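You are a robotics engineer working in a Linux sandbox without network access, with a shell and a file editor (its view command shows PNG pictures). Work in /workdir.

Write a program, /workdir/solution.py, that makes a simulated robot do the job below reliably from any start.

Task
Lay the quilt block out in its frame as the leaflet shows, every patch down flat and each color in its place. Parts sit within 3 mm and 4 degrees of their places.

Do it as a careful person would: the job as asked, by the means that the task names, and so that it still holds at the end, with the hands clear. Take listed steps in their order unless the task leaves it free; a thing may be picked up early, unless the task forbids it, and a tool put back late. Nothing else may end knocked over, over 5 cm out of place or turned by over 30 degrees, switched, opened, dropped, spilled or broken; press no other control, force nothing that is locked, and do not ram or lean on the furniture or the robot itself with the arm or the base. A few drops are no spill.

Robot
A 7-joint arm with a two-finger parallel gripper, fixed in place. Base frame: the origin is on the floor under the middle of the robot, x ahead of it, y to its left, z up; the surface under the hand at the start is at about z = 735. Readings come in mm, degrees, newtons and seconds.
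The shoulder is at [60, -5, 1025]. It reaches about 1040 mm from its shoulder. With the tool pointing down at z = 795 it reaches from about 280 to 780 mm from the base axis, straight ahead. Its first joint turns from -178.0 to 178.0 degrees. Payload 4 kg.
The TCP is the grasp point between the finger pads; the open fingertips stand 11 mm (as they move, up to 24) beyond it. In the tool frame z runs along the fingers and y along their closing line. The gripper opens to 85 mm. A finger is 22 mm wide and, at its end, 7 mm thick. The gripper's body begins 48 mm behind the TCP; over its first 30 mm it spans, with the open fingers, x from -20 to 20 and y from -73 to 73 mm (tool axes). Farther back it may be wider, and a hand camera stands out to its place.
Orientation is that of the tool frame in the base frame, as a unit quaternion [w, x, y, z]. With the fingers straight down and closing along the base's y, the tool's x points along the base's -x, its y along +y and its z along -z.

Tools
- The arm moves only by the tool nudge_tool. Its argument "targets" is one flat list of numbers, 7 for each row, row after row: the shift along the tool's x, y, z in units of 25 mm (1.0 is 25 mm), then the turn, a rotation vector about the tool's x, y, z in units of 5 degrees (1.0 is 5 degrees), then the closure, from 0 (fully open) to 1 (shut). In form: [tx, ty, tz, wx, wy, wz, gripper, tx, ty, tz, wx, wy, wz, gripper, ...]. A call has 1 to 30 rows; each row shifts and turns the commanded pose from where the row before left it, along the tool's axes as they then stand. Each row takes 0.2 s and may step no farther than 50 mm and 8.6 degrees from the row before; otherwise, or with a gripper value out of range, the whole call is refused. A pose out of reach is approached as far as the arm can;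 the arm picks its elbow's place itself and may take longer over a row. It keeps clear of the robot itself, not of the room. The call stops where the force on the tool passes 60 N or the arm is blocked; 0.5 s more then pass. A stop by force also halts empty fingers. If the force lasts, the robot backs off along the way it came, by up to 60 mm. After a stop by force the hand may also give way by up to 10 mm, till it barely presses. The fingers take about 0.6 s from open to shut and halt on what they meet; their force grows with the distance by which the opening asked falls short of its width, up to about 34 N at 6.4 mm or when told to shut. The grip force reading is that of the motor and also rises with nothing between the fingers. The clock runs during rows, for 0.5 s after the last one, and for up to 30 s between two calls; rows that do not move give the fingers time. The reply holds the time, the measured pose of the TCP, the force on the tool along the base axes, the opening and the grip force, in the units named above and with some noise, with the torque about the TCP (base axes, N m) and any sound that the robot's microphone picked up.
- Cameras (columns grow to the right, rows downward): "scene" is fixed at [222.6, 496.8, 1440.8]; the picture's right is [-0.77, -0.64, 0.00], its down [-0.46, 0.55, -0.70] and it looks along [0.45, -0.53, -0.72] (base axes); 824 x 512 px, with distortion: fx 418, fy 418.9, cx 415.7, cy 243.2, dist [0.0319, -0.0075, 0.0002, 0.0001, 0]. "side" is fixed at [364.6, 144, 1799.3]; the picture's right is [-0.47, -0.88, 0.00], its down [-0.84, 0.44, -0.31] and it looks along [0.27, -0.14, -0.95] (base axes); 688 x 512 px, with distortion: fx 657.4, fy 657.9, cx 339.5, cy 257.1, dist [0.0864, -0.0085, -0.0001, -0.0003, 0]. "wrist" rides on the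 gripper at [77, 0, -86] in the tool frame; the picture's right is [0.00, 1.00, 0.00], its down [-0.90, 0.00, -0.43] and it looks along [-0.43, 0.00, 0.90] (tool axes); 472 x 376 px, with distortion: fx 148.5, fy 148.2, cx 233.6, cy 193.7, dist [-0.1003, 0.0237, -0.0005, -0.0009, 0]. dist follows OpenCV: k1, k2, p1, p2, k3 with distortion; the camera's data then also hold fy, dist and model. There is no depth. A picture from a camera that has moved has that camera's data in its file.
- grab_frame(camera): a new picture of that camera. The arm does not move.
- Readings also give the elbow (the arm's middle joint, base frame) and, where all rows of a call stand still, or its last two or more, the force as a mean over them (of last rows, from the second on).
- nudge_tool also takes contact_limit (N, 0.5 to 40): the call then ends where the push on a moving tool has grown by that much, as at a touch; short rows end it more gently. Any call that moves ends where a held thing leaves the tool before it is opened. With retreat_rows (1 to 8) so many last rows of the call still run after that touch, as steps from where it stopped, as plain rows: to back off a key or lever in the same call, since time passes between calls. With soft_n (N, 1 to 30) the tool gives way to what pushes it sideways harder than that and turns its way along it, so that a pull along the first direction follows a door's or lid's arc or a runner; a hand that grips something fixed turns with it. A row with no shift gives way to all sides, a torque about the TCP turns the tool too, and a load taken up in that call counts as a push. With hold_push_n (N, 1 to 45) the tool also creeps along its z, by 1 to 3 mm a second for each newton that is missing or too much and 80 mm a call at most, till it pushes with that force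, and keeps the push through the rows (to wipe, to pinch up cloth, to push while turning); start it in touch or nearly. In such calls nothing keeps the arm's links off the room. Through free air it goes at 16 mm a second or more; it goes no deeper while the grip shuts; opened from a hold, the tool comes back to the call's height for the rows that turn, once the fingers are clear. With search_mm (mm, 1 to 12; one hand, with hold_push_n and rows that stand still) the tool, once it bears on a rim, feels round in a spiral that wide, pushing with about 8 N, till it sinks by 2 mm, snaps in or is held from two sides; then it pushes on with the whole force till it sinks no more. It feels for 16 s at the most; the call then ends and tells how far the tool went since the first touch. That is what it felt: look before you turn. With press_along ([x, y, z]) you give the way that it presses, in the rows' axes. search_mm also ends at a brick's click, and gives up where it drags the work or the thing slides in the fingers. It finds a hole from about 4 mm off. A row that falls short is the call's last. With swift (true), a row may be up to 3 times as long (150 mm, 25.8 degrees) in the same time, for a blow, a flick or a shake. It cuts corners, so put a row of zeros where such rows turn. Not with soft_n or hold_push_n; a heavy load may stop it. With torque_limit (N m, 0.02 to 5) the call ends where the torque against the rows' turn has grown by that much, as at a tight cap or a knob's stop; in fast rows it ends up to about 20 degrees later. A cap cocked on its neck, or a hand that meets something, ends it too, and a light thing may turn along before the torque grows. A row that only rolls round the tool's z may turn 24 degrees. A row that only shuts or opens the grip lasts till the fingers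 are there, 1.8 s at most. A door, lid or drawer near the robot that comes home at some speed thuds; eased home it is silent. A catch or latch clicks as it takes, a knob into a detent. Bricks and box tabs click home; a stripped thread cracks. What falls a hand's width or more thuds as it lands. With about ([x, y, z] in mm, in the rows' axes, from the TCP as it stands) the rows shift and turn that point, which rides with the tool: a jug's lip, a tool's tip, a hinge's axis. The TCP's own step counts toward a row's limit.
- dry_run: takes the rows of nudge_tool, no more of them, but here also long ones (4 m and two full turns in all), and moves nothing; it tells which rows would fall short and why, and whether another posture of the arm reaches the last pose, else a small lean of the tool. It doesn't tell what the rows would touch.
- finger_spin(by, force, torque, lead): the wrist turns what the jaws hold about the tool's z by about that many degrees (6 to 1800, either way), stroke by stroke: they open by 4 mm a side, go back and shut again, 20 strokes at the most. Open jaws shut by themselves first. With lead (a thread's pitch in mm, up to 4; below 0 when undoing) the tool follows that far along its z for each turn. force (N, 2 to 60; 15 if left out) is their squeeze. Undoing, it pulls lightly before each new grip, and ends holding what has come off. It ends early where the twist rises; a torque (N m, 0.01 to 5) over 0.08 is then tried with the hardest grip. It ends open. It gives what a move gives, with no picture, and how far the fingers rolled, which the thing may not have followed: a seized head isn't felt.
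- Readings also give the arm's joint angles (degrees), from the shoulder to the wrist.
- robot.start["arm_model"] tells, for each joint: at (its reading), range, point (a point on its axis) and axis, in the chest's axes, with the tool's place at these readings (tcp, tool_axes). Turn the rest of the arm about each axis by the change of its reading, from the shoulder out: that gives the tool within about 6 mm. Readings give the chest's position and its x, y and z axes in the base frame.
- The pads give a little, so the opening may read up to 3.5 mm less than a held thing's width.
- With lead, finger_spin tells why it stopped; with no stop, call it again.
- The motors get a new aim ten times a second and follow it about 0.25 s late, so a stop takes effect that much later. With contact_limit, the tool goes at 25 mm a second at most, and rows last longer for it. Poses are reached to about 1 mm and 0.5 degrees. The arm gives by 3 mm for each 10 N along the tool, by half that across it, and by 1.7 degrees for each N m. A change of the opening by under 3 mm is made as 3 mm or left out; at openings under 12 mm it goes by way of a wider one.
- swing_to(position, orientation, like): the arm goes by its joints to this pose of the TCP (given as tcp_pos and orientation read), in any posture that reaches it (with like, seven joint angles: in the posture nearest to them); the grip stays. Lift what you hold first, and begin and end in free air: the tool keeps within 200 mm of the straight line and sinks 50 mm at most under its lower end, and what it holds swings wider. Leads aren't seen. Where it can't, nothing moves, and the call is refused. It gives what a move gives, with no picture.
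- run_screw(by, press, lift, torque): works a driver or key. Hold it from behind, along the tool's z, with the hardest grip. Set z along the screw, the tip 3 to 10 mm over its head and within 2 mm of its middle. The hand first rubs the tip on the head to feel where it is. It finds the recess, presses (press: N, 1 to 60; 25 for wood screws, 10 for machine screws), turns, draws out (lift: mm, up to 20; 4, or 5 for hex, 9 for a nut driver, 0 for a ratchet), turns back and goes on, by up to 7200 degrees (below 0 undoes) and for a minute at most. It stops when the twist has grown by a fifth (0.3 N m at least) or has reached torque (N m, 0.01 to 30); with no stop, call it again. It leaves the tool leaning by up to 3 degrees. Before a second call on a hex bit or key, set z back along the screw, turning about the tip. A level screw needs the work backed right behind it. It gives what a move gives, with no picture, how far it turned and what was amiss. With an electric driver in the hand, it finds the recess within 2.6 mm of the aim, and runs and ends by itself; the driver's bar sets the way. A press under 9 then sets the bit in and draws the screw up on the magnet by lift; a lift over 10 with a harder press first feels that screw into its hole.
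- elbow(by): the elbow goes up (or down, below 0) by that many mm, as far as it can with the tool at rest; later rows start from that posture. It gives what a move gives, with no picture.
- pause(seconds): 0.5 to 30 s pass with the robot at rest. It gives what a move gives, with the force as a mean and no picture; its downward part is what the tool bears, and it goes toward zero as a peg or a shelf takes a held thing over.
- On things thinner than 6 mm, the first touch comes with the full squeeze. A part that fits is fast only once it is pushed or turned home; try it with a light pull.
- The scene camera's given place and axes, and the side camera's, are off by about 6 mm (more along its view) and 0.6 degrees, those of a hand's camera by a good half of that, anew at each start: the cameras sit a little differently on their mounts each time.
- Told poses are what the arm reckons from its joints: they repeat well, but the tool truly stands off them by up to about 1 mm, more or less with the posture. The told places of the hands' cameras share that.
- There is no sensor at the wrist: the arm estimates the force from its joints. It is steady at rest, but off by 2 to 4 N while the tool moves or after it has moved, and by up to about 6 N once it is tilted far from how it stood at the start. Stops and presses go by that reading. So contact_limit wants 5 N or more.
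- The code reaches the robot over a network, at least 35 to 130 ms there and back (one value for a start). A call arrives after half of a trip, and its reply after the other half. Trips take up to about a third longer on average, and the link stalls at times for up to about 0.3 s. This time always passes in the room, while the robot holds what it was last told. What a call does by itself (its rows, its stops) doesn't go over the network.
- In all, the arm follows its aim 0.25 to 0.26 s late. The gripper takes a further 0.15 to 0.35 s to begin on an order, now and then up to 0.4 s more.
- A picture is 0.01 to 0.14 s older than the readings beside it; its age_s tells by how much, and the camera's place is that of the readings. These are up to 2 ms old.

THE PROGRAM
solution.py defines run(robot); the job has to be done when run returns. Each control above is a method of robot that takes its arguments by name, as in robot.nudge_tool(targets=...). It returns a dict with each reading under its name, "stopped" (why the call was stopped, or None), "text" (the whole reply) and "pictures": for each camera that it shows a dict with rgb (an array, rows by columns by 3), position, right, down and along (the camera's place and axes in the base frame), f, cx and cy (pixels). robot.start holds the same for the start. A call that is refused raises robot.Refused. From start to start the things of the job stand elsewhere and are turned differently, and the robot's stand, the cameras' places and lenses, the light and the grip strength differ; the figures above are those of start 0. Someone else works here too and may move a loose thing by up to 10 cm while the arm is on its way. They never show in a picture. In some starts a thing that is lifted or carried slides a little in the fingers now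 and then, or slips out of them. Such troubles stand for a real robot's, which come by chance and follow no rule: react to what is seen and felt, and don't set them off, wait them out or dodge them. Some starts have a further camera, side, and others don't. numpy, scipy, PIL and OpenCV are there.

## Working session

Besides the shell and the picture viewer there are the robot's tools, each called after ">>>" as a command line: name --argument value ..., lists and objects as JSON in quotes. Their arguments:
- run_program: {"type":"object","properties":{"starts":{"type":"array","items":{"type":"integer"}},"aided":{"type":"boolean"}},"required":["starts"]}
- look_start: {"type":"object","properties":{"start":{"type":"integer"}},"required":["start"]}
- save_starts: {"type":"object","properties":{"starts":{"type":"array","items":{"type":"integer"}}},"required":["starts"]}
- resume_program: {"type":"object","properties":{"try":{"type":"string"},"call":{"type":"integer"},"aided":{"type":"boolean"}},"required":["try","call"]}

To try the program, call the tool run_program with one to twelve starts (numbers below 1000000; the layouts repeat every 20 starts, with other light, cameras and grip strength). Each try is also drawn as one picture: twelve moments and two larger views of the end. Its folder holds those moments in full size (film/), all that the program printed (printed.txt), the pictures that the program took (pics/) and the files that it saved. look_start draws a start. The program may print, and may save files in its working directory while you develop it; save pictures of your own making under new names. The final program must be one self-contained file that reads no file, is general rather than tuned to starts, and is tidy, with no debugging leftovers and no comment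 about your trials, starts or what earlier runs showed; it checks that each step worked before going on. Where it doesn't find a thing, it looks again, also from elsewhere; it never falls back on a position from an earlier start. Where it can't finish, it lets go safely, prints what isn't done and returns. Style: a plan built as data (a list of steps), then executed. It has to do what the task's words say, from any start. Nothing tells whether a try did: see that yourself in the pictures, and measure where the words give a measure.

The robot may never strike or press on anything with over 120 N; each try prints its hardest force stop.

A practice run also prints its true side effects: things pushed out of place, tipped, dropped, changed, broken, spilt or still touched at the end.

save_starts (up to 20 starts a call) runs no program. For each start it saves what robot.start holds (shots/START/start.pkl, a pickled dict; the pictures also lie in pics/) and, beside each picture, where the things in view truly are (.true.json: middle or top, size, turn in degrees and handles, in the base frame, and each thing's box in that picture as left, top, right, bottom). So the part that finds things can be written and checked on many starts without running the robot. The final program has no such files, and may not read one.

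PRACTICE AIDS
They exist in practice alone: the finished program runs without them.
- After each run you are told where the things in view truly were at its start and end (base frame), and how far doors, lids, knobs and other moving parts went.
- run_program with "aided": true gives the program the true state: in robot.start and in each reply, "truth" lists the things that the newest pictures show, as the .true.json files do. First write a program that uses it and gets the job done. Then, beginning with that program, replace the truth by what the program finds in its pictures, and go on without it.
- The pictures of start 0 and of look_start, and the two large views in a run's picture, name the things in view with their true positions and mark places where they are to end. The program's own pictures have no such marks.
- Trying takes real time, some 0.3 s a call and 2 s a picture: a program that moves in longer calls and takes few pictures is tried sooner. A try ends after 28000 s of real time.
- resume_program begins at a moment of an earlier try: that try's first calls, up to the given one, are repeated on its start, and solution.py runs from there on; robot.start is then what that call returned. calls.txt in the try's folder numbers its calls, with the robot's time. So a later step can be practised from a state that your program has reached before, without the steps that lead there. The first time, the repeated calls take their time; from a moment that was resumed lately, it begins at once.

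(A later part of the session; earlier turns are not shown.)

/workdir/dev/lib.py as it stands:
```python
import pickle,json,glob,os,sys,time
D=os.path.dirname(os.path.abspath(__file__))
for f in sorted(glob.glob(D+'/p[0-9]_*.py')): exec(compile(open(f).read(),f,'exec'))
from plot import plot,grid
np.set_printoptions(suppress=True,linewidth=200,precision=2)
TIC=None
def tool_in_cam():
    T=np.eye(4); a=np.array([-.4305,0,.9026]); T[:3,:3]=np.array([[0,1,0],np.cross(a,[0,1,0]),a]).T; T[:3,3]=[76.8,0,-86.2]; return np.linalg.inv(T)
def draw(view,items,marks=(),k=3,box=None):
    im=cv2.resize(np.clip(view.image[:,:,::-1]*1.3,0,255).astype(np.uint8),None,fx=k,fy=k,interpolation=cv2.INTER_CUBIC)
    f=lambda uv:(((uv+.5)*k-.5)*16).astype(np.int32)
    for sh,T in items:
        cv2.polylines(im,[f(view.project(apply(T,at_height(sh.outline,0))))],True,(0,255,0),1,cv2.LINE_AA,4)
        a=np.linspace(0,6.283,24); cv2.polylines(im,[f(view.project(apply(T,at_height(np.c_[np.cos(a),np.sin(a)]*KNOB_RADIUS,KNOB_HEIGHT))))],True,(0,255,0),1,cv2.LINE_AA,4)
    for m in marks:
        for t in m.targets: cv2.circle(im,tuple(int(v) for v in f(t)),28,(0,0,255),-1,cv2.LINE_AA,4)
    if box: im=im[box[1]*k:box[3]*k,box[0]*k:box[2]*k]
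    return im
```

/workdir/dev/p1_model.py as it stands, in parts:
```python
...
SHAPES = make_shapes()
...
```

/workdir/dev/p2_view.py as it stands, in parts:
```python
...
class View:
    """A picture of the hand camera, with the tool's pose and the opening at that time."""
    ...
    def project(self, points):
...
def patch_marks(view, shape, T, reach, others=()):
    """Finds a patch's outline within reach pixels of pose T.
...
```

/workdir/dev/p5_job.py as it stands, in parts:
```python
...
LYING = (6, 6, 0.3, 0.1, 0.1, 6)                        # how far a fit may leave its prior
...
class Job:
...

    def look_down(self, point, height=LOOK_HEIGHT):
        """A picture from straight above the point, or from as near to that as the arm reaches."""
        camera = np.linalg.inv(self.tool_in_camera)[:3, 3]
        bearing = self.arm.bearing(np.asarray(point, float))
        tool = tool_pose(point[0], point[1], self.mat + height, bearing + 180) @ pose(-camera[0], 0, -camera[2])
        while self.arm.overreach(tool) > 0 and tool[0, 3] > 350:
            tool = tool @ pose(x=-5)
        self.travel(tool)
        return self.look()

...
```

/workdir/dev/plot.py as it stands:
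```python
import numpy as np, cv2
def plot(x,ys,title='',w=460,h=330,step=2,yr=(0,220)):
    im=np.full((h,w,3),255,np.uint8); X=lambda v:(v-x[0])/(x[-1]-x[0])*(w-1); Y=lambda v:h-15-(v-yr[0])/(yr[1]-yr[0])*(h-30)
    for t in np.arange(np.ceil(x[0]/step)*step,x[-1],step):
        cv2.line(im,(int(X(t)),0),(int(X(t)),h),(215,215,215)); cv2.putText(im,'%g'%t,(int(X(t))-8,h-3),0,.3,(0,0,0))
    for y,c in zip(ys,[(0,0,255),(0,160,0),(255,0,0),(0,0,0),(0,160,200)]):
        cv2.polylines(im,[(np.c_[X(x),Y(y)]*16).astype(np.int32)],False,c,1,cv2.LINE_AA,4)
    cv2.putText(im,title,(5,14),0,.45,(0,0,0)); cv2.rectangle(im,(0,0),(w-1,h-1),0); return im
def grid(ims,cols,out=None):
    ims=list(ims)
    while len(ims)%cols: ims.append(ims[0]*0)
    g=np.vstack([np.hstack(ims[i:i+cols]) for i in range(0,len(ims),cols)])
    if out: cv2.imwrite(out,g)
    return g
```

View /workdir/runs/004_start0/film.png

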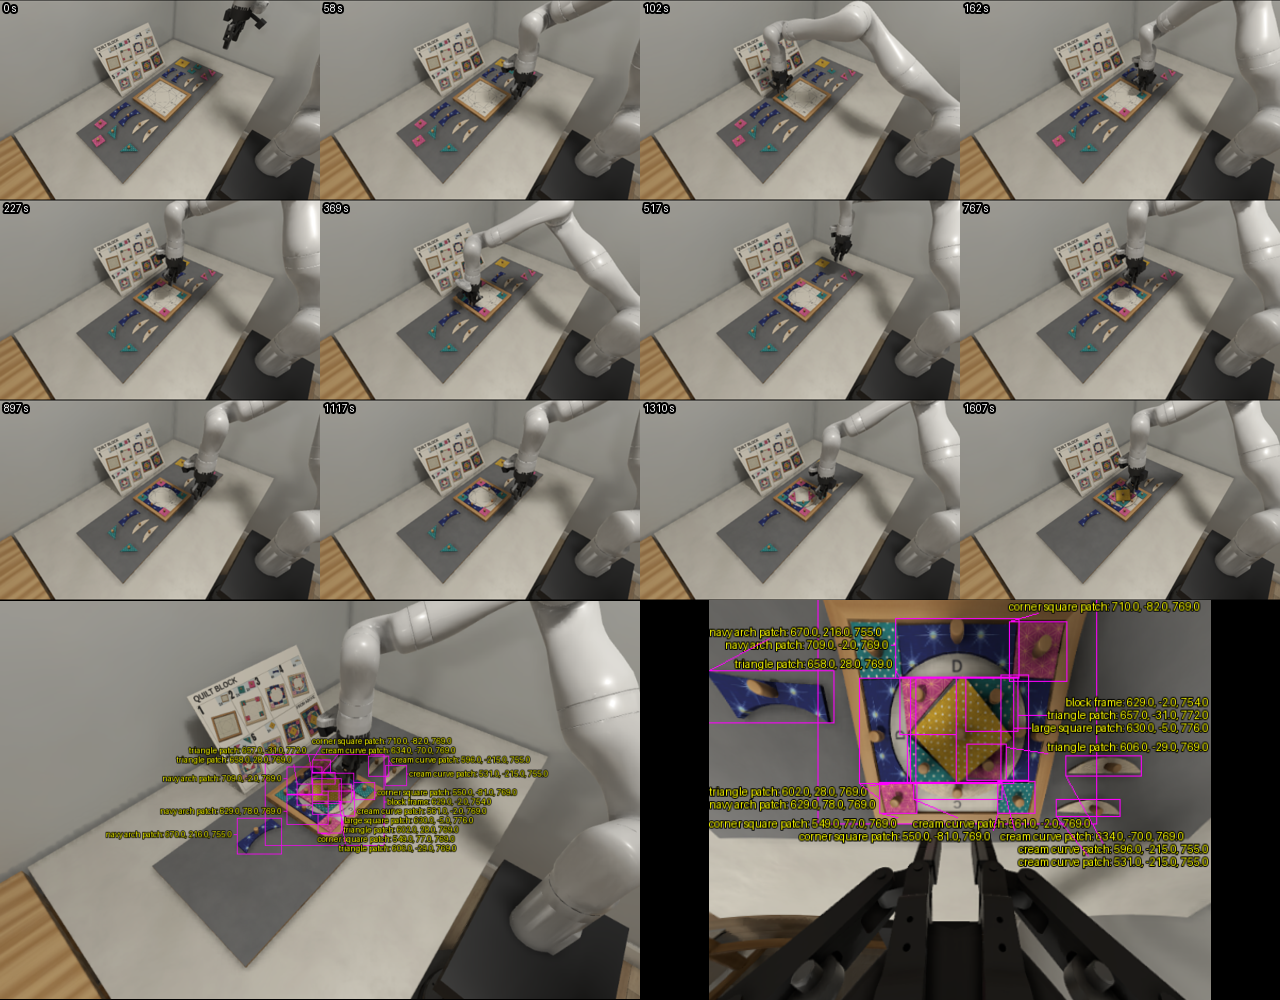

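```bash
cd /workdir; grep -v -e "spot Kind" -e "  loose" -e '\[pic' runs/004_start0/printed.txt | sed -n '95,330p' | sed 's/the force on the tool changed by as much as was asked; the commanded pose now lies on the row.s line, as far along as the tool got//' | cut -c1-170
```

```text
SETBACK the patch is no longer where it was
left navy arch
SETBACK the patch is no longer where it was
near navy arch
SETBACK the patch is no longer where it was
near navy arch
SETBACK the patch is no longer where it was
near navy arch
SETBACK the patch is no longer where it was
right navy arch
  pick 0.4 0 lean 0 twist -0.0 at [716.96  -1.31 748.56] 0.32 free [-0.03 -0.01 -2.16 -0.85  1.65 -0.04] 0.32
SETBACK the patch has moved
right navy arch
SETBACK the patch is no longer where it was
right navy arch
  pick 0.5 0 lean 0 twist 21.0 at [ 679.11 -215.68  748.71] 0.94 free [ 0.01  0.07  0.15 -0.14 -0.36  0.04] 0.94
  width 12.6 [ 0.39  0.37 -0.41 -0.1   0.   -0.1 ]
    held firm [ 0.92 -0.37 -0.02 -0.04 -0.01  2.43] 0.9 9 free [ 1.04 -0.01 -0.18 -0.68 -0.86  2.01] 0.9
    held firm [-0.08 -0.15 -0.26 -0.01  0.04  0.18] 1.0 10 free [-0.04 -0.08 -0.43 -0.17  1.36  0.1 ] 1.0
    frame [ 0.29 -0.   -0.05  0.01 -0.01 -0.05] 1.0 14
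    frame [ 0.15 -0.   -0.32  0.04 -0.01 -0.03] 1.0 8
SETBACK the frame is not where it was
far cream curve
  pick 46.4 0 lean 0 twist -9.0 at [518.    67.8  748.28] 0.48 free [-0.13 -0.66 -1.12 -0.69 -1.37  0.07] 0.45
SETBACK the patch has moved
far cream curve
SETBACK the patch is no longer where it was
far cream curve
  pick 46.4 0 lean 0 twist -8.0 at [517.96  58.44 748.8 ] 0.45 free [ 0.16  0.86  3.13 -0.71 -6.16  0.13] 0.52
SETBACK the patch has moved
left cream curve
SETBACK the patch is no longer where it was
left cream curve
SETBACK the patch is no longer where it was
left cream curve
SETBACK the patch is no longer where it was
near cream curve
  pick 3.2 0 lean 0 twist 151.0 at [595.02 214.25 749.25] 0.97 free [-0.05 -0.63  0.36  0.88 -2.24 -0.1 ] 0.97
  width 12.6 [ 0.29 -0.14  1.15 -0.    0.12 -0.05]
    held firm [-0.09 -0.04  0.17 -0.01 -0.04  0.12] 0.91 10 free [-1.26 -0.11  1.6  -0.08  0.11  0.09] 1.0
    held firm [ 0.13 -0.27  0.05 -0.01 -0.    0.08] 0.9 9 free [-0.25 -0.45  0.37 -0.23  2.33  0.03] 0.91
    frame [-0.08 -0.63  0.07  0.01 -0.13 -0.37] 0.86 114
    frame [-0.04 -0.3   0.02 -0.01 -0.15 -0.01] 0.86 95
    held firm [-0.04 -0.75  0.14 -0.02 -0.03 -0.19] 1.0 10 free [-0.89 -0.72  1.22 -0.33  0.47 -0.26] 1.0
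  touch False entry [5.   0.25] 2.32 off [ 0.35  0.16  1.06 -0.03  0.3  -0.1 ] 2.68
  slide [ 4.62  0.76  0.19  0.    0.   -0.39]
    frame [ 0.23  0.11  0.14  0.03 -0.11  0.03] 0.85 94
  slide [-1.85  2.61 -0.06  0.   -0.   -1.2 ]
    frame [-0.17 -1.27  0.26  0.03 -0.09  0.2 ] 0.81 91
  slide [-1.27  0.51  0.04 -0.    0.    0.55]
    frame [ 0.02 -0.7  -0.    0.09 -0.08  0.21] 0.9 78
  check [ 0.45  0.78  0.01  0.   -0.   -2.39] 0.43 free [-0.6   0.49 -6.54  5.77  2.81 -1.1 ] 0.56 OFF [2.15 1.84]
right cream curve
  pick 1.5 0 lean 8 twist -22.0 at [530.33 214.32 749.36] 1.0 free [ 0.09  0.22  0.85 -1.04  3.16  0.16] 0.97
  width 12.6 [ 0.33 -0.42  0.47  0.06  0.07 -0.1 ]
    held firm [-0.81 -0.27  0.16 -0.01 -0.07 -0.01] 0.75 9 free [-1.42 -0.28  1.91  0.03  2.5   0.03] 0.83
    held firm [-0.94 -1.12  0.08 -0.02  0.    0.19] 0.55 6 free [-2.02 -0.28  3.35  0.06  3.3  -0.38] 0.58
    frame [ 0.87  1.4   0.16 -0.    0.04  0.21] 0.85 22
    stopped: stopped in row 9:  [629.9 -62.7 795.5] 12.6
    frame [-0.11  0.   -0.05 -0.03  0.01 -0.04] 0.8 12
    held firm [ 0.6   2.2  -0.01  0.03  0.02 -0.87] 1.0 10 free [ 0.57  2.15 -0.    0.74  2.04 -0.69] 1.0
  touch True entry [0.75 5.  ] 2.4 off [-1.75  0.87  4.06  0.    0.59 -0.76] 2.84
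    stopped: stopped in row 7:  [631.3 -63.  796.7] 12.6
    frame [0.08 0.78 0.06 0.05 0.01 0.  ] 0.76 13
    held firm [-0.    0.47 -0.02  0.01 -0.01 -0.3 ] 1.0 10 free [-0.22  0.28  0.17  0.03 -0.55 -0.31] 1.0
  touch True entry [0.75 5.  ] 2.4 off [-0.77  0.05  4.94  0.25  0.15 -0.57] 2.04
    stopped: stopped in row 7:  [631.9 -63.3 795.9] 12.6
    frame [ 0.34 -0.   -0.2   0.01 -0.02 -0.16] 0.8 12
    held firm [ 0.15 -0.16 -0.01 -0.    0.   -0.06] 1.0 10 free [ 0.39 -0.1  -0.52  0.03 -0.48 -0.03] 1.0
  touch True entry [0.75 5.  ] 2.4 off [ 0.07 -0.28  4.3  -0.12 -0.13  0.01] 2.2
SETBACK the patch does not go down
right cream curve
SETBACK the patch is no longer where it was
right cream curve
  pick 46.7 0 lean 8 twist -100.0 at [672.33 106.75 748.37] 0.31 free [-1.38 -0.43  9.59 -0.14 -1.58  0.02] 0.33
SETBACK the patch has moved
far left pink triangle
  pick 0.2 0 lean 0 twist 7.0 at [ 544.08 -330.39  748.71] 1.0 free [ 0.04 -0.1   0.27  1.21  0.5  -0.11] 1.0
  width 12.6 [-0.19 -0.   -0.11 -0.1   0.13  0.  ]
    held firm [-0.52  0.02 -0.   -0.   -0.   -0.03] 1.0 7 free [-0.5   0.04 -0.13 -0.04  0.14 -0.05] 1.0
    held firm [ 0.36 -0.75 -0.01 -0.    0.01  0.01] 1.0 7 free [ 0.69 -0.57 -0.89 -0.01  0.68  0.12] 1.0
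    frame [-0.78 -0.84  0.06 -0.04 -0.01 -0.01] 0.63 62
    frame [ 0.42  0.73  0.06 -0.1   0.08 -0.22] 0.65 52
    held firm [-1.16  0.52  0.   -0.    0.   -0.28] 1.0 7 free [-1.36  0.43  0.35 -0.13  0.42 -0.26] 1.0
  touch False entry [-0.5 -2.5] 3.52 off [-0.77 -1.29  0.2  -0.02  0.07  0.09] 4.84
  slide [-1.35 -3.91 -0.    0.   -0.    0.16]
    frame [ 0.27 -0.19  0.25 -0.14  0.12  0.04] 0.67 54
  slide [-1.36  0.45 -0.    0.    0.   -0.43]
    frame [-0.39 -0.06  0.11 -0.03  0.14 -0.09] 0.65 53
  slide [-1.16 -0.14 -0.    0.   -0.    0.2 ]
    frame [-0.54 -1.03  0.1  -0.02  0.05  0.11] 0.79 95
  check [ 0.54  1.03 -0.28 -0.    0.   -0.18] 0.94 free [-0.1  -0.01  0.37  0.19  0.06  0.03] 0.94 OFF [1.76 0.02]
near left teal triangle
  pick 0.6 0 lean 0 twist -52.0 at [664.63 324.39 748.58] 0.97 free [ 0.16 -0.21  0.76  2.54 -0.26 -0.28] 0.97
  width 12.6 [-0.23 -0.09 -0.98 -0.16 -0.21 -0.21]
    held firm [-0.29 -0.64 -0.02 -0.    0.01 -0.81] 0.71 5 free [ 0.   -0.5  -1.05 -0.08  1.27 -0.66] 0.86
    held firm [ 0.47 -0.37 -0.   -0.01  0.01  0.1 ] 0.86 6 free [ 0.57 -0.33 -0.39 -0.15  1.26  0.33] 0.86
    frame [-0.15 -0.15  0.26 -0.04  0.13 -0.04] 0.84 71
    frame [ 0.45 -0.13 -0.18  0.01  0.14  0.1 ] 0.79 50
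    held firm [-0.05 -0.45 -0.01 -0.    0.   -0.21] 0.86 6 free [ 0.21 -0.39 -0.69 -0.05  0.76 -0.11] 0.86
  touch False entry [ 3.5 -5. ] 3.36 off [ 0.08 -0.16  0.33 -0.4  -0.15 -0.32] 3.4
  slide [ 3.23 -5.28 -0.    0.    0.   -0.48]
    frame [ 0.15  0.19 -0.1   0.03  0.15  0.02] 0.73 46
  slide [ 0.61 -0.17  0.    0.    0.   -0.6 ]
    frame [-0.28  0.04 -0.25  0.01  0.21 -0.03] 0.75 48
  slide [ 0.28 -0.18  0.    0.01  0.   -0.77]
    frame [-0.28 -0.44  0.15  0.01 -0.04  0.  ] 0.73 67
  check [ 1.07 -0.15  0.41  0.   -0.    0.43] 0.94 free [-0.22  0.28  0.   -2.92  1.37  0.39] 0.84 OFF [0.72 0.34]
near right pink triangle
  pick 0.2 0 lean 0 twist 17.0 at [ 524.   -400.14  748.82] 1.0 free [-0.02  0.01  0.66 -1.88 -0.48 -0.08] 1.0
  width 12.6 [ 0.7  -0.17  0.18  0.21 -0.16 -0.12]
    held firm [-1.34  0.31 -0.01 -0.    0.    1.2 ] 1.0 5 free [-1.38  0.18 -0.47 -0.02  0.51  0.88] 1.0
    held firm [ 0.85 -0.33  0.01  0.    0.01 -2.29] 1.0 4 free [ 0.76 -0.45  0.23  0.03  1.1  -2.56] 1.0
    frame [ 0.63  0.38  0.14 -0.    0.04 -0.05] 0.83 79
    stopped: stopped in row 6:  [595.2 -42.3 801.1] 11.8
    frame [-0.01  0.02  0.14  0.05  0.02  0.03] 0.77 60
    held firm [-1.45  1.47 -0.   -0.    0.01 -2.95] 0.8 4 free [-2.49  1.02 -0.43 -0.01  1.03 -3.16] 0.5
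  touch True entry [4. 0.] 3.6 off [ 0.23 -1.7  11.02 -0.23 -0.34 -2.82] 3.0
    stopped: stopped in row 9:  [595.5 -41.1 793.7] 11.8
    frame [ 0.28  0.04  0.25  0.04  0.   -0.07] 0.72 51
    held firm [-0.82  0.27 -0.01  0.    0.01  0.49] 1.0 5 free [-0.98  0.25 -0.23  0.01  1.42  0.56] 1.0
  touch True entry [4. 0.] 3.6 off [ 0.92 -1.08  3.61 -0.02  0.14  0.78] 4.8
    stopped: stopped in row 9:  [594.4 -40.2 793.1] 11.8
    frame [0.09 0.12 0.06 0.04 0.02 0.04] 0.72 52
    held firm [-1.08  0.24 -0.01  0.    0.01  0.33] 1.0 6 free [-1.24  0.24 -0.29  0.02  1.57  0.34] 1.0
  touch True entry [4. 0.] 3.6 off [ 0.61 -0.84  3.12  0.02  0.06  0.05] 4.2
SETBACK the patch does not go down
near right pink triangle
SETBACK the patch is no longer where it was
near right pink triangle
SETBACK the patch is no longer where it was
far right teal triangle
  pick 0.2 0 lean 0 twist 28.0 at [544.68 329.29 748.55] 0.97 free [-0.01  0.07  0.38 -2.66 -1.69  0.03] 0.97
  width 12.6 [ 0.12 -0.09  0.95  0.1   0.06 -0.14]
    held firm [-0.53 -0.14 -0.    0.    0.   -0.49] 0.8 4 free [-0.66 -0.19 -0.23  0.01  0.7  -0.79] 0.8
    held firm [ 0.48 -0.25  0.    0.    0.01 -0.58] 1.0 5 free [ 0.4  -0.25  0.14  0.01  1.4  -0.6 ] 1.0
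    frame [0.57 0.19 0.43 0.07 0.04 0.04] 0.87 72
    stopped: stopped in row 8:  [665.5 -39.8 796.4] 12.6
    frame [-0.33  0.26 -0.02 -0.02  0.13  0.08] 0.82 47
    held firm [ 0.12 -0.14  0.    0.   -0.   -0.88] 1.0 4 free [ 0.12 -0.08  0.04  0.01  0.09 -0.76] 1.0
  touch True entry [-4.  1.] 3.52 off [ 0.33 -0.49  5.98  0.1  -0.23 -1.11] 3.4
    stopped: stopped in row 7:  [665.4 -39.8 796.2] 12.6
    frame [-0.05  0.13 -0.18 -0.02  0.16 -0.  ] 0.82 46
    held firm [-0.03  0.17 -0.   -0.    0.    0.23] 1.0 5 free [-0.11  0.21 -0.03 -0.01  0.86  0.34] 1.0
  touch True entry [-4.  1.] 3.52 off [ 0.38 -0.54  5.88  0.1  -0.22  0.11] 3.0
    stopped: stopped in row 8:  [665.1 -38.1 795.9] 12.6
    frame [ 0.02 -0.13 -0.19 -0.    0.15  0.02] 0.82 47
    held firm [ 0.33  0.12  0.    0.    0.   -0.72] 1.0 4 free [ 0.28  0.08  0.11  0.    0.38 -0.79] 1.0
  touch True entry [-4.  1.] 3.52 off [ 0.01  0.65  5.51 -0.36 -0.11 -0.64] 3.8
SETBACK the patch does not go down
far right teal triangle
  pick 0.0 0 lean 0 twist 66.0 at [657.58 -42.73 748.39] 0.41 free [ 0.07  0.04 -7.33 -2.57  2.13  1.39] 0.55
SETBACK the patch has moved
far right teal triangle
  pick 0.7 0 lean 0 twist 108.0 at [660.57 -47.53 748.4 ] 0.43 free [-1.08 -0.6  -4.38  2.2   5.22 -0.63] 0.48
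SETBACK the patch has moved
middle yellow large square
  pick 1.9 90 lean 12 twist -23.0 at [ 740.95 -360.57  748.69] 1.0 free [ 0.21  0.13  0.03 -0.82  1.13 -0.03] 1.0
  width 12.6 [ 0.05 -0.2   0.1  -0.11 -0.04  0.18]
    held firm [-0.47 -0.03 -0.06 -0.01  0.01 -0.01] 1.0 16 free [-0.47  0.01 -0.27  0.06  1.17 -0.07] 1.0
    held firm [-0.69  0.09 -0.27  0.01  0.04  0.35] 0.88 15 free [-0.62  0.09 -0.56 -0.16  1.19  0.29] 0.88
    frame [-0.26  0.11  0.1  -0.09  0.09 -0.19] 0.85 67
    stopped: stopped in row 7:  [627.3  -4.6 801.4] 12.6
    frame [-0.29  0.02  0.32 -0.09  0.07  0.01] 0.74 57
    held firm [-0.3   0.11  0.17  0.11  0.02 -3.45] 0.82 14 free [-0.3   0.07  0.37  1.39  3.53 -3.6 ] 0.94
  touch True entry [ 1.   -3.75] 3.52 off [ 0.82 -0.47  9.21 -0.86 -0.15 -3.25] 1.4
    stopped: stopped in row 5:  [626.5  -4.6 801.9] 12.6
    frame [-0.02  0.22  0.02 -0.26  0.05 -0.01] 0.78 61
    held firm [-0.08 -0.02  0.03  0.09  0.01 -2.65] 0.88 15 free [-0.03 -0.08  0.34  1.3   2.17 -2.72] 1.0
  touch True entry [ 1.   -3.75] 3.52 off [ 0.16 -0.26  9.71 -0.32  0.02 -2.75] 2.12
    stopped: stopped in row 8:  [627.1  -4.2 800.7] 12.6
    frame [-0.13 -0.27  0.24 -0.13  0.09  0.  ] 0.77 61
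    held firm [ 0.74  0.27  0.17  0.09 -0.01 -1.65] 0.88 15 free [ 0.73  0.23  1.27  1.09  1.46 -1.6 ] 1.0
  touch True entry [ 1.   -3.75] 3.52 off [ 0.02  0.37  8.88 -0.89  0.02 -1.61] 2.4
SETBACK the patch does not go down
middle yellow large square
  pick 0.0 0 lean 0 twist 64.0 at [635.95  -7.82 748.21] 0.35 free [-0.02 -0.16 -0.36  0.89 -0.78  0.16] 0.42
SETBACK the patch has moved
middle yellow large square
  pick 0.0 0 lean 0 twist 64.0 at [635.81  -7.97 748.34] 0.35 free [ 0.63 -0.69 -1.97  3.87 -0.7   0.72] 0.42
SETBACK the patch has moved
cpu 432.925012498
```

```bash
cd /workdir; grep -e "spot Kind" -e '\[pic' runs/004_start0/printed.txt | head -150 | sed 's/Kind(shape=//; s/colour=//' | cut -c1-120; ls -la runs/004_start0 | head; du -sh runs/004_start0; df -h /workdir | tail -1
```

```text
    [pic 0]
    [pic 1]
    [pic 2]
    [pic 3]
    [pic 4]
    [pic 5]
    [pic 6]
      spot 'triangle', 'teal') 0.78 [664. 324. 748.] 2 1.0 17 0.0
      spot 'triangle', 'teal') 0.7 [545. 330. 748.] -93 0.93 14 0.0
      spot 'arch', 'navy') 0.51 [753. 213. 748.] 1 0.88 21 0.28
      spot 'arch', 'navy') 0.49 [679. 214. 748.] -3 0.77 20 0.27
      spot 'arch', 'navy') 0.38 [707. 261. 748.] 89 0.36 9 0.0
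      spot 'arch', 'navy') 0.33 [709. 167. 748.] -91 0.42 10 0.0
      spot 'arch', 'navy') 0.31 [681. 142. 748.] -164 0.15 4 0.0
      spot 'arch', 'navy') 0.31 [657. 152. 748.] 155 0.24 6 0.0
      spot 'arch', 'navy') 0.3 [685. 274. 748.] 165 0.15 4 0.0
      spot 'arch', 'navy') 0.3 [660. 271. 748.] 26 0.3 8 0.0
      spot 'corner square', 'teal') 0.58 [661. 321. 748.] 1 0.5 6 0.0
      spot 'corner square', 'teal') 0.55 [542. 333. 748.] -3 0.5 6 0.0
      spot 'triangle', 'pink') 0.69 [746. 330. 748.] -176 0.67 10 0.0
      spot 'triangle', 'pink') 0.65 [676. 390. 748.] 174 0.6 9 0.0
      spot 'corner square', 'pink') 0.85 [749. 333. 749.] 4 1.0 12 0.56
      spot 'corner square', 'pink') 0.83 [680. 394. 748.] 84 1.0 12 0.08
      spot 'curve', 'cream') 0.31 [586. 102. 748.] 90 0.44 8 0.0
      spot 'curve', 'cream') 0.31 [613. 102. 748.] 90 0.53 10 0.0
      spot 'curve', 'cream') 0.26 [530. 218. 748.] 4 1.0 15 0.0
      spot 'curve', 'cream') 0.25 [594. 215. 749.] -2 1.0 20 0.0
      spot 'curve', 'cream') 0.24 [743.  55. 748.] 180 0.5 9 0.39
    [pic 7]
      spot 'arch', 'navy') 0.42 [755. 213. 749.] 2 0.92 22 0.29
      spot 'arch', 'navy') 0.4 [ 752. -217.  748.] -3 0.92 22 0.19
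      spot 'arch', 'navy') 0.37 [681. 213. 748.] -3 0.88 22 0.0
      spot 'arch', 'navy') 0.35 [ 678. -216.  748.] 3 0.85 22 0.16
      spot 'arch', 'navy') 0.34 [ 715. -261.  748.] -94 0.21 5 0.0
      spot 'arch', 'navy') 0.33 [709. 248. 748.] -89 0.17 4 0.0
      spot 'arch', 'navy') 0.31 [710. 167. 748.] -91 0.4 10 0.0
      spot 'arch', 'navy') 0.3 [ 707. -168.  748.] 93 0.2 5 0.0
      spot 'curve', 'cream') 0.45 [657. 115. 748.] -91 0.58 11 0.04
      spot 'curve', 'cream') 0.45 [625. 116. 748.] -91 0.53 10 0.0
      spot 'curve', 'cream') 0.43 [546. 119. 748.] 90 0.53 10 0.0
      spot 'curve', 'cream') 0.41 [510. -69. 748.] -1 0.61 11 0.0
      spot 'curve', 'cream') 0.41 [ 548. -117.  748.] 90 0.67 12 0.0
      spot 'curve', 'cream') 0.4 [ 702. -118.  748.] 90 0.61 11 0.67
      spot 'curve', 'cream') 0.4 [510. -40. 748.] -1 0.67 12 0.0
      spot 'curve', 'cream') 0.32 [512.  78. 748.] 0 0.72 13 0.0
    [pic 8]
      spot 'triangle', 'teal') 0.63 [ 635. -392.  748.] 3 0.6 9 0.81
      spot 'triangle', 'teal') 0.58 [ 642. -322.  748.] -5 0.53 9 0.0
      spot 'large square', 'yellow') 0.86 [ 740. -361.  749.] 49 1.0 20 0.84
      spot 'arch', 'navy') 0.41 [ 754. -217.  748.] -2 0.92 22 0.53
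      spot 'arch', 'navy') 0.37 [ 679. -216.  748.] 3 0.88 23 0.0
      spot 'arch', 'navy') 0.35 [ 705. -263.  748.] -91 0.36 9 0.0
      spot 'arch', 'navy') 0.28 [ 709. -170.  748.] 90 0.5 12 0.0
      spot 'arch', 'navy') 0.27 [ 657. -153.  748.] -160 0.32 8 0.0
      spot 'arch', 'navy') 0.27 [ 733. -152.  748.] -169 0.21 5 0.0
      spot 'arch', 'navy') 0.27 [ 679. -146.  748.] 169 0.26 7 0.0
      spot 'arch', 'navy') 0.24 [ 785. -274.  748.] 63 0.38 6 0.0
      spot 'corner square', 'teal') 0.77 [ 632. -395.  748.] 3 1.0 12 0.11
      spot 'corner square', 'teal') 0.76 [ 638. -325.  748.] -5 1.0 12 0.45
      spot 'triangle', 'pink') 0.79 [ 543. -330.  748.] -3 0.93 14 0.06
      spot 'triangle', 'pink') 0.71 [ 523. -400.  748.] -177 0.93 14 0.03
      spot 'corner square', 'pink') 0.57 [ 525. -397.  748.] 2 0.5 6 0.4
      spot 'corner square', 'pink') 0.54 [ 541. -332.  748.] 87 0.5 6 0.0
      spot 'curve', 'cream') 0.39 [ 597. -104.  748.] -90 0.56 10 0.0
      spot 'curve', 'cream') 0.37 [ 546. -102.  748.] -92 0.47 8 0.0
      spot 'curve', 'cream') 0.25 [ 594. -215.  748.] 1 0.95 19 0.0
      spot 'curve', 'cream') 0.22 [ 530. -217.  748.] -5 1.0 15 0.0
    [pic 9]
      spot 'triangle', 'teal') 0.83 [ 623. -392.  748.] 90 0.0 0 0.0
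      spot 'triangle', 'teal') 0.65 [ 635. -329.  748.] 175 0.69 9 0.43
      spot 'arch', 'navy') 0.42 [ 750. -217.  748.] 1 0.33 4 0.0
      spot 'arch', 'navy') 0.36 [ 674. -217.  748.] -179 0.38 9 0.3
      spot 'arch', 'navy') 0.28 [ 703. -170.  748.] 91 0.3 7 0.0
      spot 'arch', 'navy') 0.27 [ 683. -275.  748.] 2 0.15 3 0.0
      spot 'arch', 'navy') 0.25 [ 661. -165.  748.] -158 0.12 3 0.0
      spot 'corner square', 'teal') 0.77 [ 639. -326.  748.] -4 1.0 12 0.26
      spot 'corner square', 'teal') 0.68 [ 633. -396.  748.] 3 1.0 5 0.0
      spot 'triangle', 'pink') 0.84 [ 544. -331.  748.] -2 1.0 17 0.34
      spot 'triangle', 'pink') 0.73 [ 523. -400.  748.] -179 1.0 17 0.37
      spot 'corner square', 'pink') 0.6 [ 526. -397.  748.] 1 0.5 6 0.22
      spot 'corner square', 'pink') 0.59 [ 540. -334.  748.] -2 0.5 6 0.0
      spot 'curve', 'cream') 0.26 [ 595. -217.  749.] 1 0.94 17 0.25
      spot 'curve', 'cream') 0.24 [ 530. -215.  749.] -3 1.0 20 0.22
      spot 'curve', 'cream') 0.22 [521. -92. 748.] -179 0.4 8 0.41
    [pic 10]
      spot 'curve', 'cream') 0.47 [597. 115. 748.] -91 0.57 8 0.05
      spot 'curve', 'cream') 0.43 [520.  77. 748.] -1 0.67 14 0.24
      spot 'curve', 'cream') 0.3 [ 560. -118.  748.] 90 0.56 10 0.66
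      spot 'curve', 'cream') 0.24 [596. 213. 749.] -3 0.84 16 0.45
      spot 'curve', 'cream') 0.24 [ 593. -217.  749.] 2 0.95 18 0.54
      spot 'curve', 'cream') 0.24 [531. 214. 749.] 3 0.95 18 0.0
      spot 'curve', 'cream') 0.23 [ 528. -216.  749.] -3 1.0 19 0.63
    [pic 11]
      spot 'triangle', 'teal') 0.75 [664. 323. 748.] 2 1.0 13 0.41
      spot 'triangle', 'teal') 0.69 [545. 329. 748.] -93 0.94 16 0.52
      spot 'arch', 'navy') 0.48 [748. 212. 748.] 0 0.27 4 0.0
      spot 'arch', 'navy') 0.38 [671. 213. 748.] -179 0.29 7 0.0
      spot 'arch', 'navy') 0.3 [687. 275. 748.] 157 0.4 6 0.0
      spot 'arch', 'navy') 0.27 [701. 166. 748.] -91 0.39 9 0.0
      spot 'arch', 'navy') 0.25 [664. 268. 748.] 31 0.21 5 0.0
      spot 'corner square', 'teal') 0.57 [542. 332. 748.] 85 0.58 7 0.0
      spot 'corner square', 'teal') 0.51 [657. 337. 748.] 42 0.0 0 0.0
      spot 'curve', 'cream') 0.29 [560.  98. 748.] 91 0.61 11 0.0
    [pic 12]
      spot 'triangle', 'teal') 0.72 [664. 325. 748.] 1 1.0 15 0.0
      spot 'triangle', 'teal') 0.26 [560. 325. 748.] -66 0.25 3 0.0
      spot 'arch', 'navy') 0.35 [747. 214. 748.] -179 0.42 11 0.0
      spot 'arch', 'navy') 0.34 [706. 259. 748.] -99 0.24 6 0.0
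      spot 'arch', 'navy') 0.33 [678. 214. 748.] -3 0.65 17 0.0
      spot 'arch', 'navy') 0.3 [708. 167. 748.] -91 0.4 10 0.0
      spot 'arch', 'navy') 0.29 [664. 269. 748.] 25 0.2 5 0.0
      spot 'arch', 'navy') 0.27 [666. 136. 748.] -23 0.23 5 0.59
      spot 'arch', 'navy') 0.27 [761. 270. 748.] 160 0.16 4 0.0
      spot 'arch', 'navy') 0.26 [634. 156. 748.] -75 0.31 5 0.0
      spot 'corner square', 'teal') 0.55 [661. 321. 748.] 2 0.67 8 0.0
      spot 'triangle', 'pink') 0.64 [745. 337. 748.] 95 0.56 9 0.0
      spot 'triangle', 'pink') 0.6 [682. 391. 748.] -96 0.53 9 0.0
      spot 'corner square', 'pink') 0.87 [749. 334. 749.] 4 1.0 12 0.55
      spot 'corner square', 'pink') 0.86 [679. 394. 748.] 83 1.0 12 0.0
      spot 'curve', 'cream') 0.31 [495. 637. 748.] 82 0.28 5 0.15
      spot 'curve', 'cream') 0.29 [537. 630. 748.] 89 0.61 11 0.0
      spot 'curve', 'cream') 0.28 [697. 632. 748.] -106 0.27 4 0.0
      spot 'curve', 'cream') 0.23 [660. 629. 748.] 90 0.63 12 0.0
      spot 'curve', 'cream') 0.23 [608. 630. 748.] 90 0.58 11 0.0
    [pic 13]
      spot 'triangle', 'teal') 0.65 [ 642. -328.  748.] -94 0.67 10 0.0
      spot 'triangle', 'teal') 0.61 [ 636. -398.  748.] -88 0.6 9 0.0
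      spot 'triangle', 'teal') 0.29 [ 937. -184.  748.] 53 0.55 6 0.0
      spot 'large square', 'yellow') 0.79 [ 741. -361.  749.] 49 1.0 28 0.75
      spot 'arch', 'navy') 0.33 [ 744. -215.  748.] 172 0.3 8 0.0
      spot 'arch', 'navy') 0.31 [ 707. -262.  748.] -89 0.46 11 0.0
      spot 'arch', 'navy') 0.3 [ 710. -168.  748.] 94 0.36 9 0.0
      spot 'arch', 'navy') 0.29 [ 680. -216.  748.] 3 0.69 18 0.0
      spot 'arch', 'navy') 0.27 [ 908. -212.  748.] -62 0.4 8 0.0
      spot 'arch', 'navy') 0.27 [ 755. -140.  748.] 5 0.21 5 0.0
      spot 'arch', 'navy') 0.26 [ 756. -275.  748.] -164 0.0 0 0.0
      spot 'arch', 'navy') 0.25 [ 686. -150.  748.] -13 0.12 3 0.0
      spot 'corner square', 'teal') 0.77 [ 633. -395.  748.] 2 1.0 12 0.0
      spot 'corner square', 'teal') 0.74 [ 639. -325.  748.] -4 1.0 12 0.0
      spot 'triangle', 'pink') 0.71 [ 524. -399.  748.] -179 0.86 12 0.0
      spot 'triangle', 'pink') 0.46 [ 949. -199.  748.] 175 0.3 3 0.54
      spot 'triangle', 'pink') 0.37 [ 920. -138.  748.] 178 0.4 4 0.0
      spot 'triangle', 'pink') 0.29 [ 865. -195.  748.] 161 0.21 3 0.0
      spot 'triangle', 'pink') 0.23 [ 566. -335.  748.] -43 0.33 4 0.0
      spot 'corner square', 'pink') 0.57 [ 527. -396.  748.] 1 0.45 5 0.0
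      spot 'corner square', 'pink') 0.38 [ 944. -202.  748.] 34 0.0 0 0.0
      spot 'corner square', 'pink') 0.38 [ 944. -200.  748.] 45 0.29 2 0.0
      spot 'corner square', 'pink') 0.38 [ 948. -201.  748.] 42 0.0 0 0.0
      spot 'corner square', 'pink') 0.38 [ 948. -199.  748.] 42 0.0 0 0.0
      spot 'corner square', 'pink') 0.38 [ 951. -201.  748.] 42 0.0 0 0.0
total 191688
drwxr-xr-x 4 agent agent      4096 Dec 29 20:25 .
drwxr-xr-x 5 agent agent      4096 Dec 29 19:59 ..
-rw-r--r-- 1 agent agent     19393 Jan  1  1970 calls.txt
drwxr-xr-x 2 agent agent      4096 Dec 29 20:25 film
-rw-r--r-- 1 agent agent   1352995 Jan  1  1970 film.png
-rw-r--r-- 1 agent agent 194476035 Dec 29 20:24 log.pkl
drwxr-xr-x 2 agent agent     28672 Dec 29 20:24 pics
-rw-r--r-- 1 agent agent    324984 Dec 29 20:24 printed.txt
-rw-r--r-- 1 agent agent     49868 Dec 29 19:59 solution.py
291M	runs/004_start0
/dev/vda        252G  1.7G   80G   3% /
```

```bash
cd /workdir/dev; cat >> lib.py <<'E'
class Run:
    def __init__(self,name):
        d=pickle.load(open(glob.glob(f'/workdir/runs/{name}*/log.pkl')[0],'rb')); self.log,self.fits=d['log'],d['fits']
    def view(self,i):
        e=self.log[i]; return View(e['pic'],e['tic'],e['width'],e['mount'],e['balance'])
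    def fits_of(self,i,who=None):
        return [f for f in self.fits if i in f['ids'] and (who is None or f['who']==who)]
def crop(view,sh,T,half=55,k=4,items=None,marks=()):
    c=view.project(T[:3,3]).round().astype(int)
    im=draw(view,[(sh,T)] if items is None else items,marks,k)
    im=cv2.copyMakeBorder(im,half*k,half*k,half*k,half*k,0)
    c=np.clip(c,0,[471,375])
    return im[c[1]*k:(c[1]+2*half)*k,c[0]*k:(c[0]+2*half)*k].copy()
E
cat > t6.py <<'E'
from lib import *
R=Run('004')
ims=[]
for i in [16,17,18,19,20,21,25,26,27,28,29,30]:
    f=[f for f in R.fits_of(i)][-1]; v=R.view(i); sh=SHAPES[f['shape']]; T=f['fit'][0]
    m,_=patch_marks(v,sh,T,3)
    im=crop(v,sh,T,40,5,marks=[m]); cv2.putText(im,str(i),(5,20),0,.7,(255,255,255),2); ims.append(im)
grid(ims,4,'/workdir/v/a.png')
E
python3 t6.py
```

```text
(no output)
```

View /workdir/v/a.png

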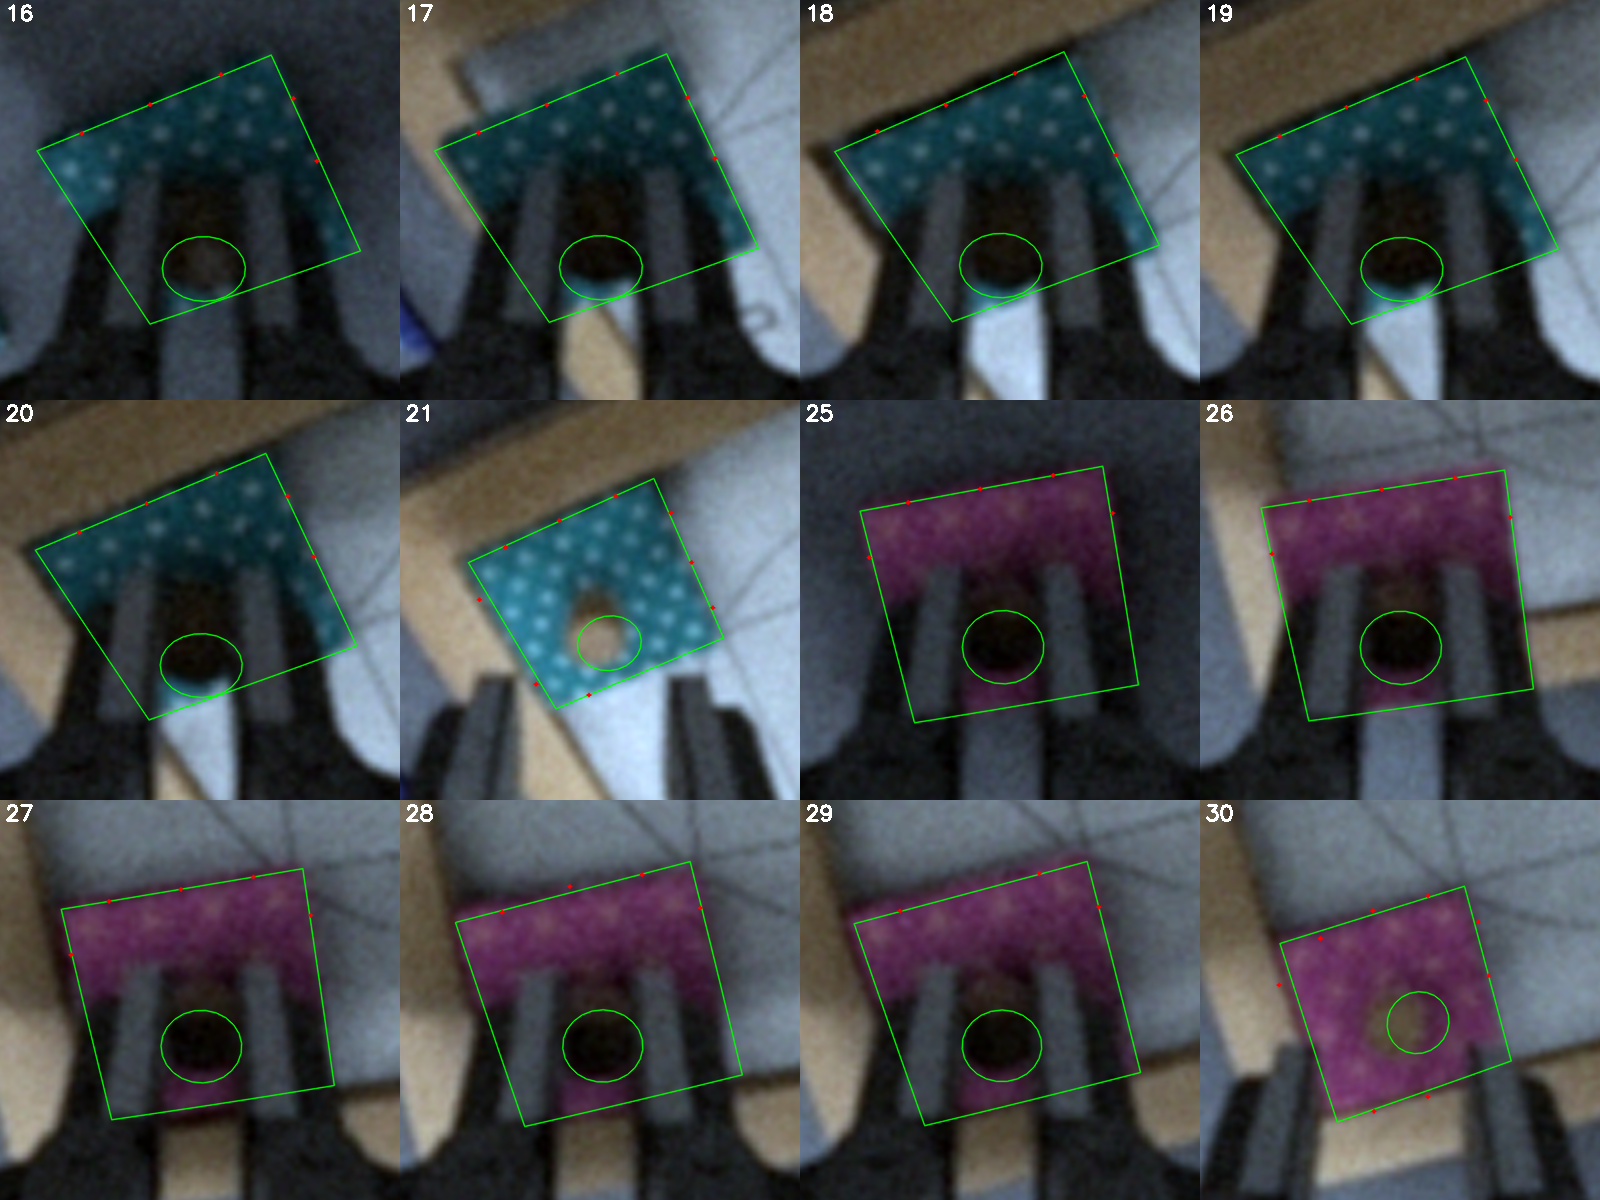

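```bash
cd /workdir/dev; cat > t7.py <<'E'
from lib import *
R=Run('004')
ids=[i for i,e in enumerate(R.log) if e['who'][0]=='look_down' and e['who'][1] in('check',)]
pk=[i for i,e in enumerate(R.log) if e['who'][0]=='look_down' and e['who'][1] in('pick',) and R.log[i+2]['who'][0]=='pick']
print(ids,pk)
ims=[]
for i in ids+[pk[j] for j in (0,1,4,7,9,10,-1)]+[pk[6],pk[8]]:
    fs=[f for f in R.fits if f['sigma']==LYING and i in f['ids']]
    f=fs[-1]; v=R.view(i); sh=SHAPES[f['shape']]; T=f['fit'][0]
    im=crop(v,sh,T,40,5,items=[]); cv2.putText(im,str(i),(5,20),0,.7,(255,255,255),2); ims.append(im)
grid(ims,4,'/workdir/v/a.png')
E
python3 t7.py
```

```text
[22, 31, 40, 49, 220, 260, 269] [14, 23, 32, 41, 50, 83, 158, 212, 221, 252, 261, 270, 300, 332]
```

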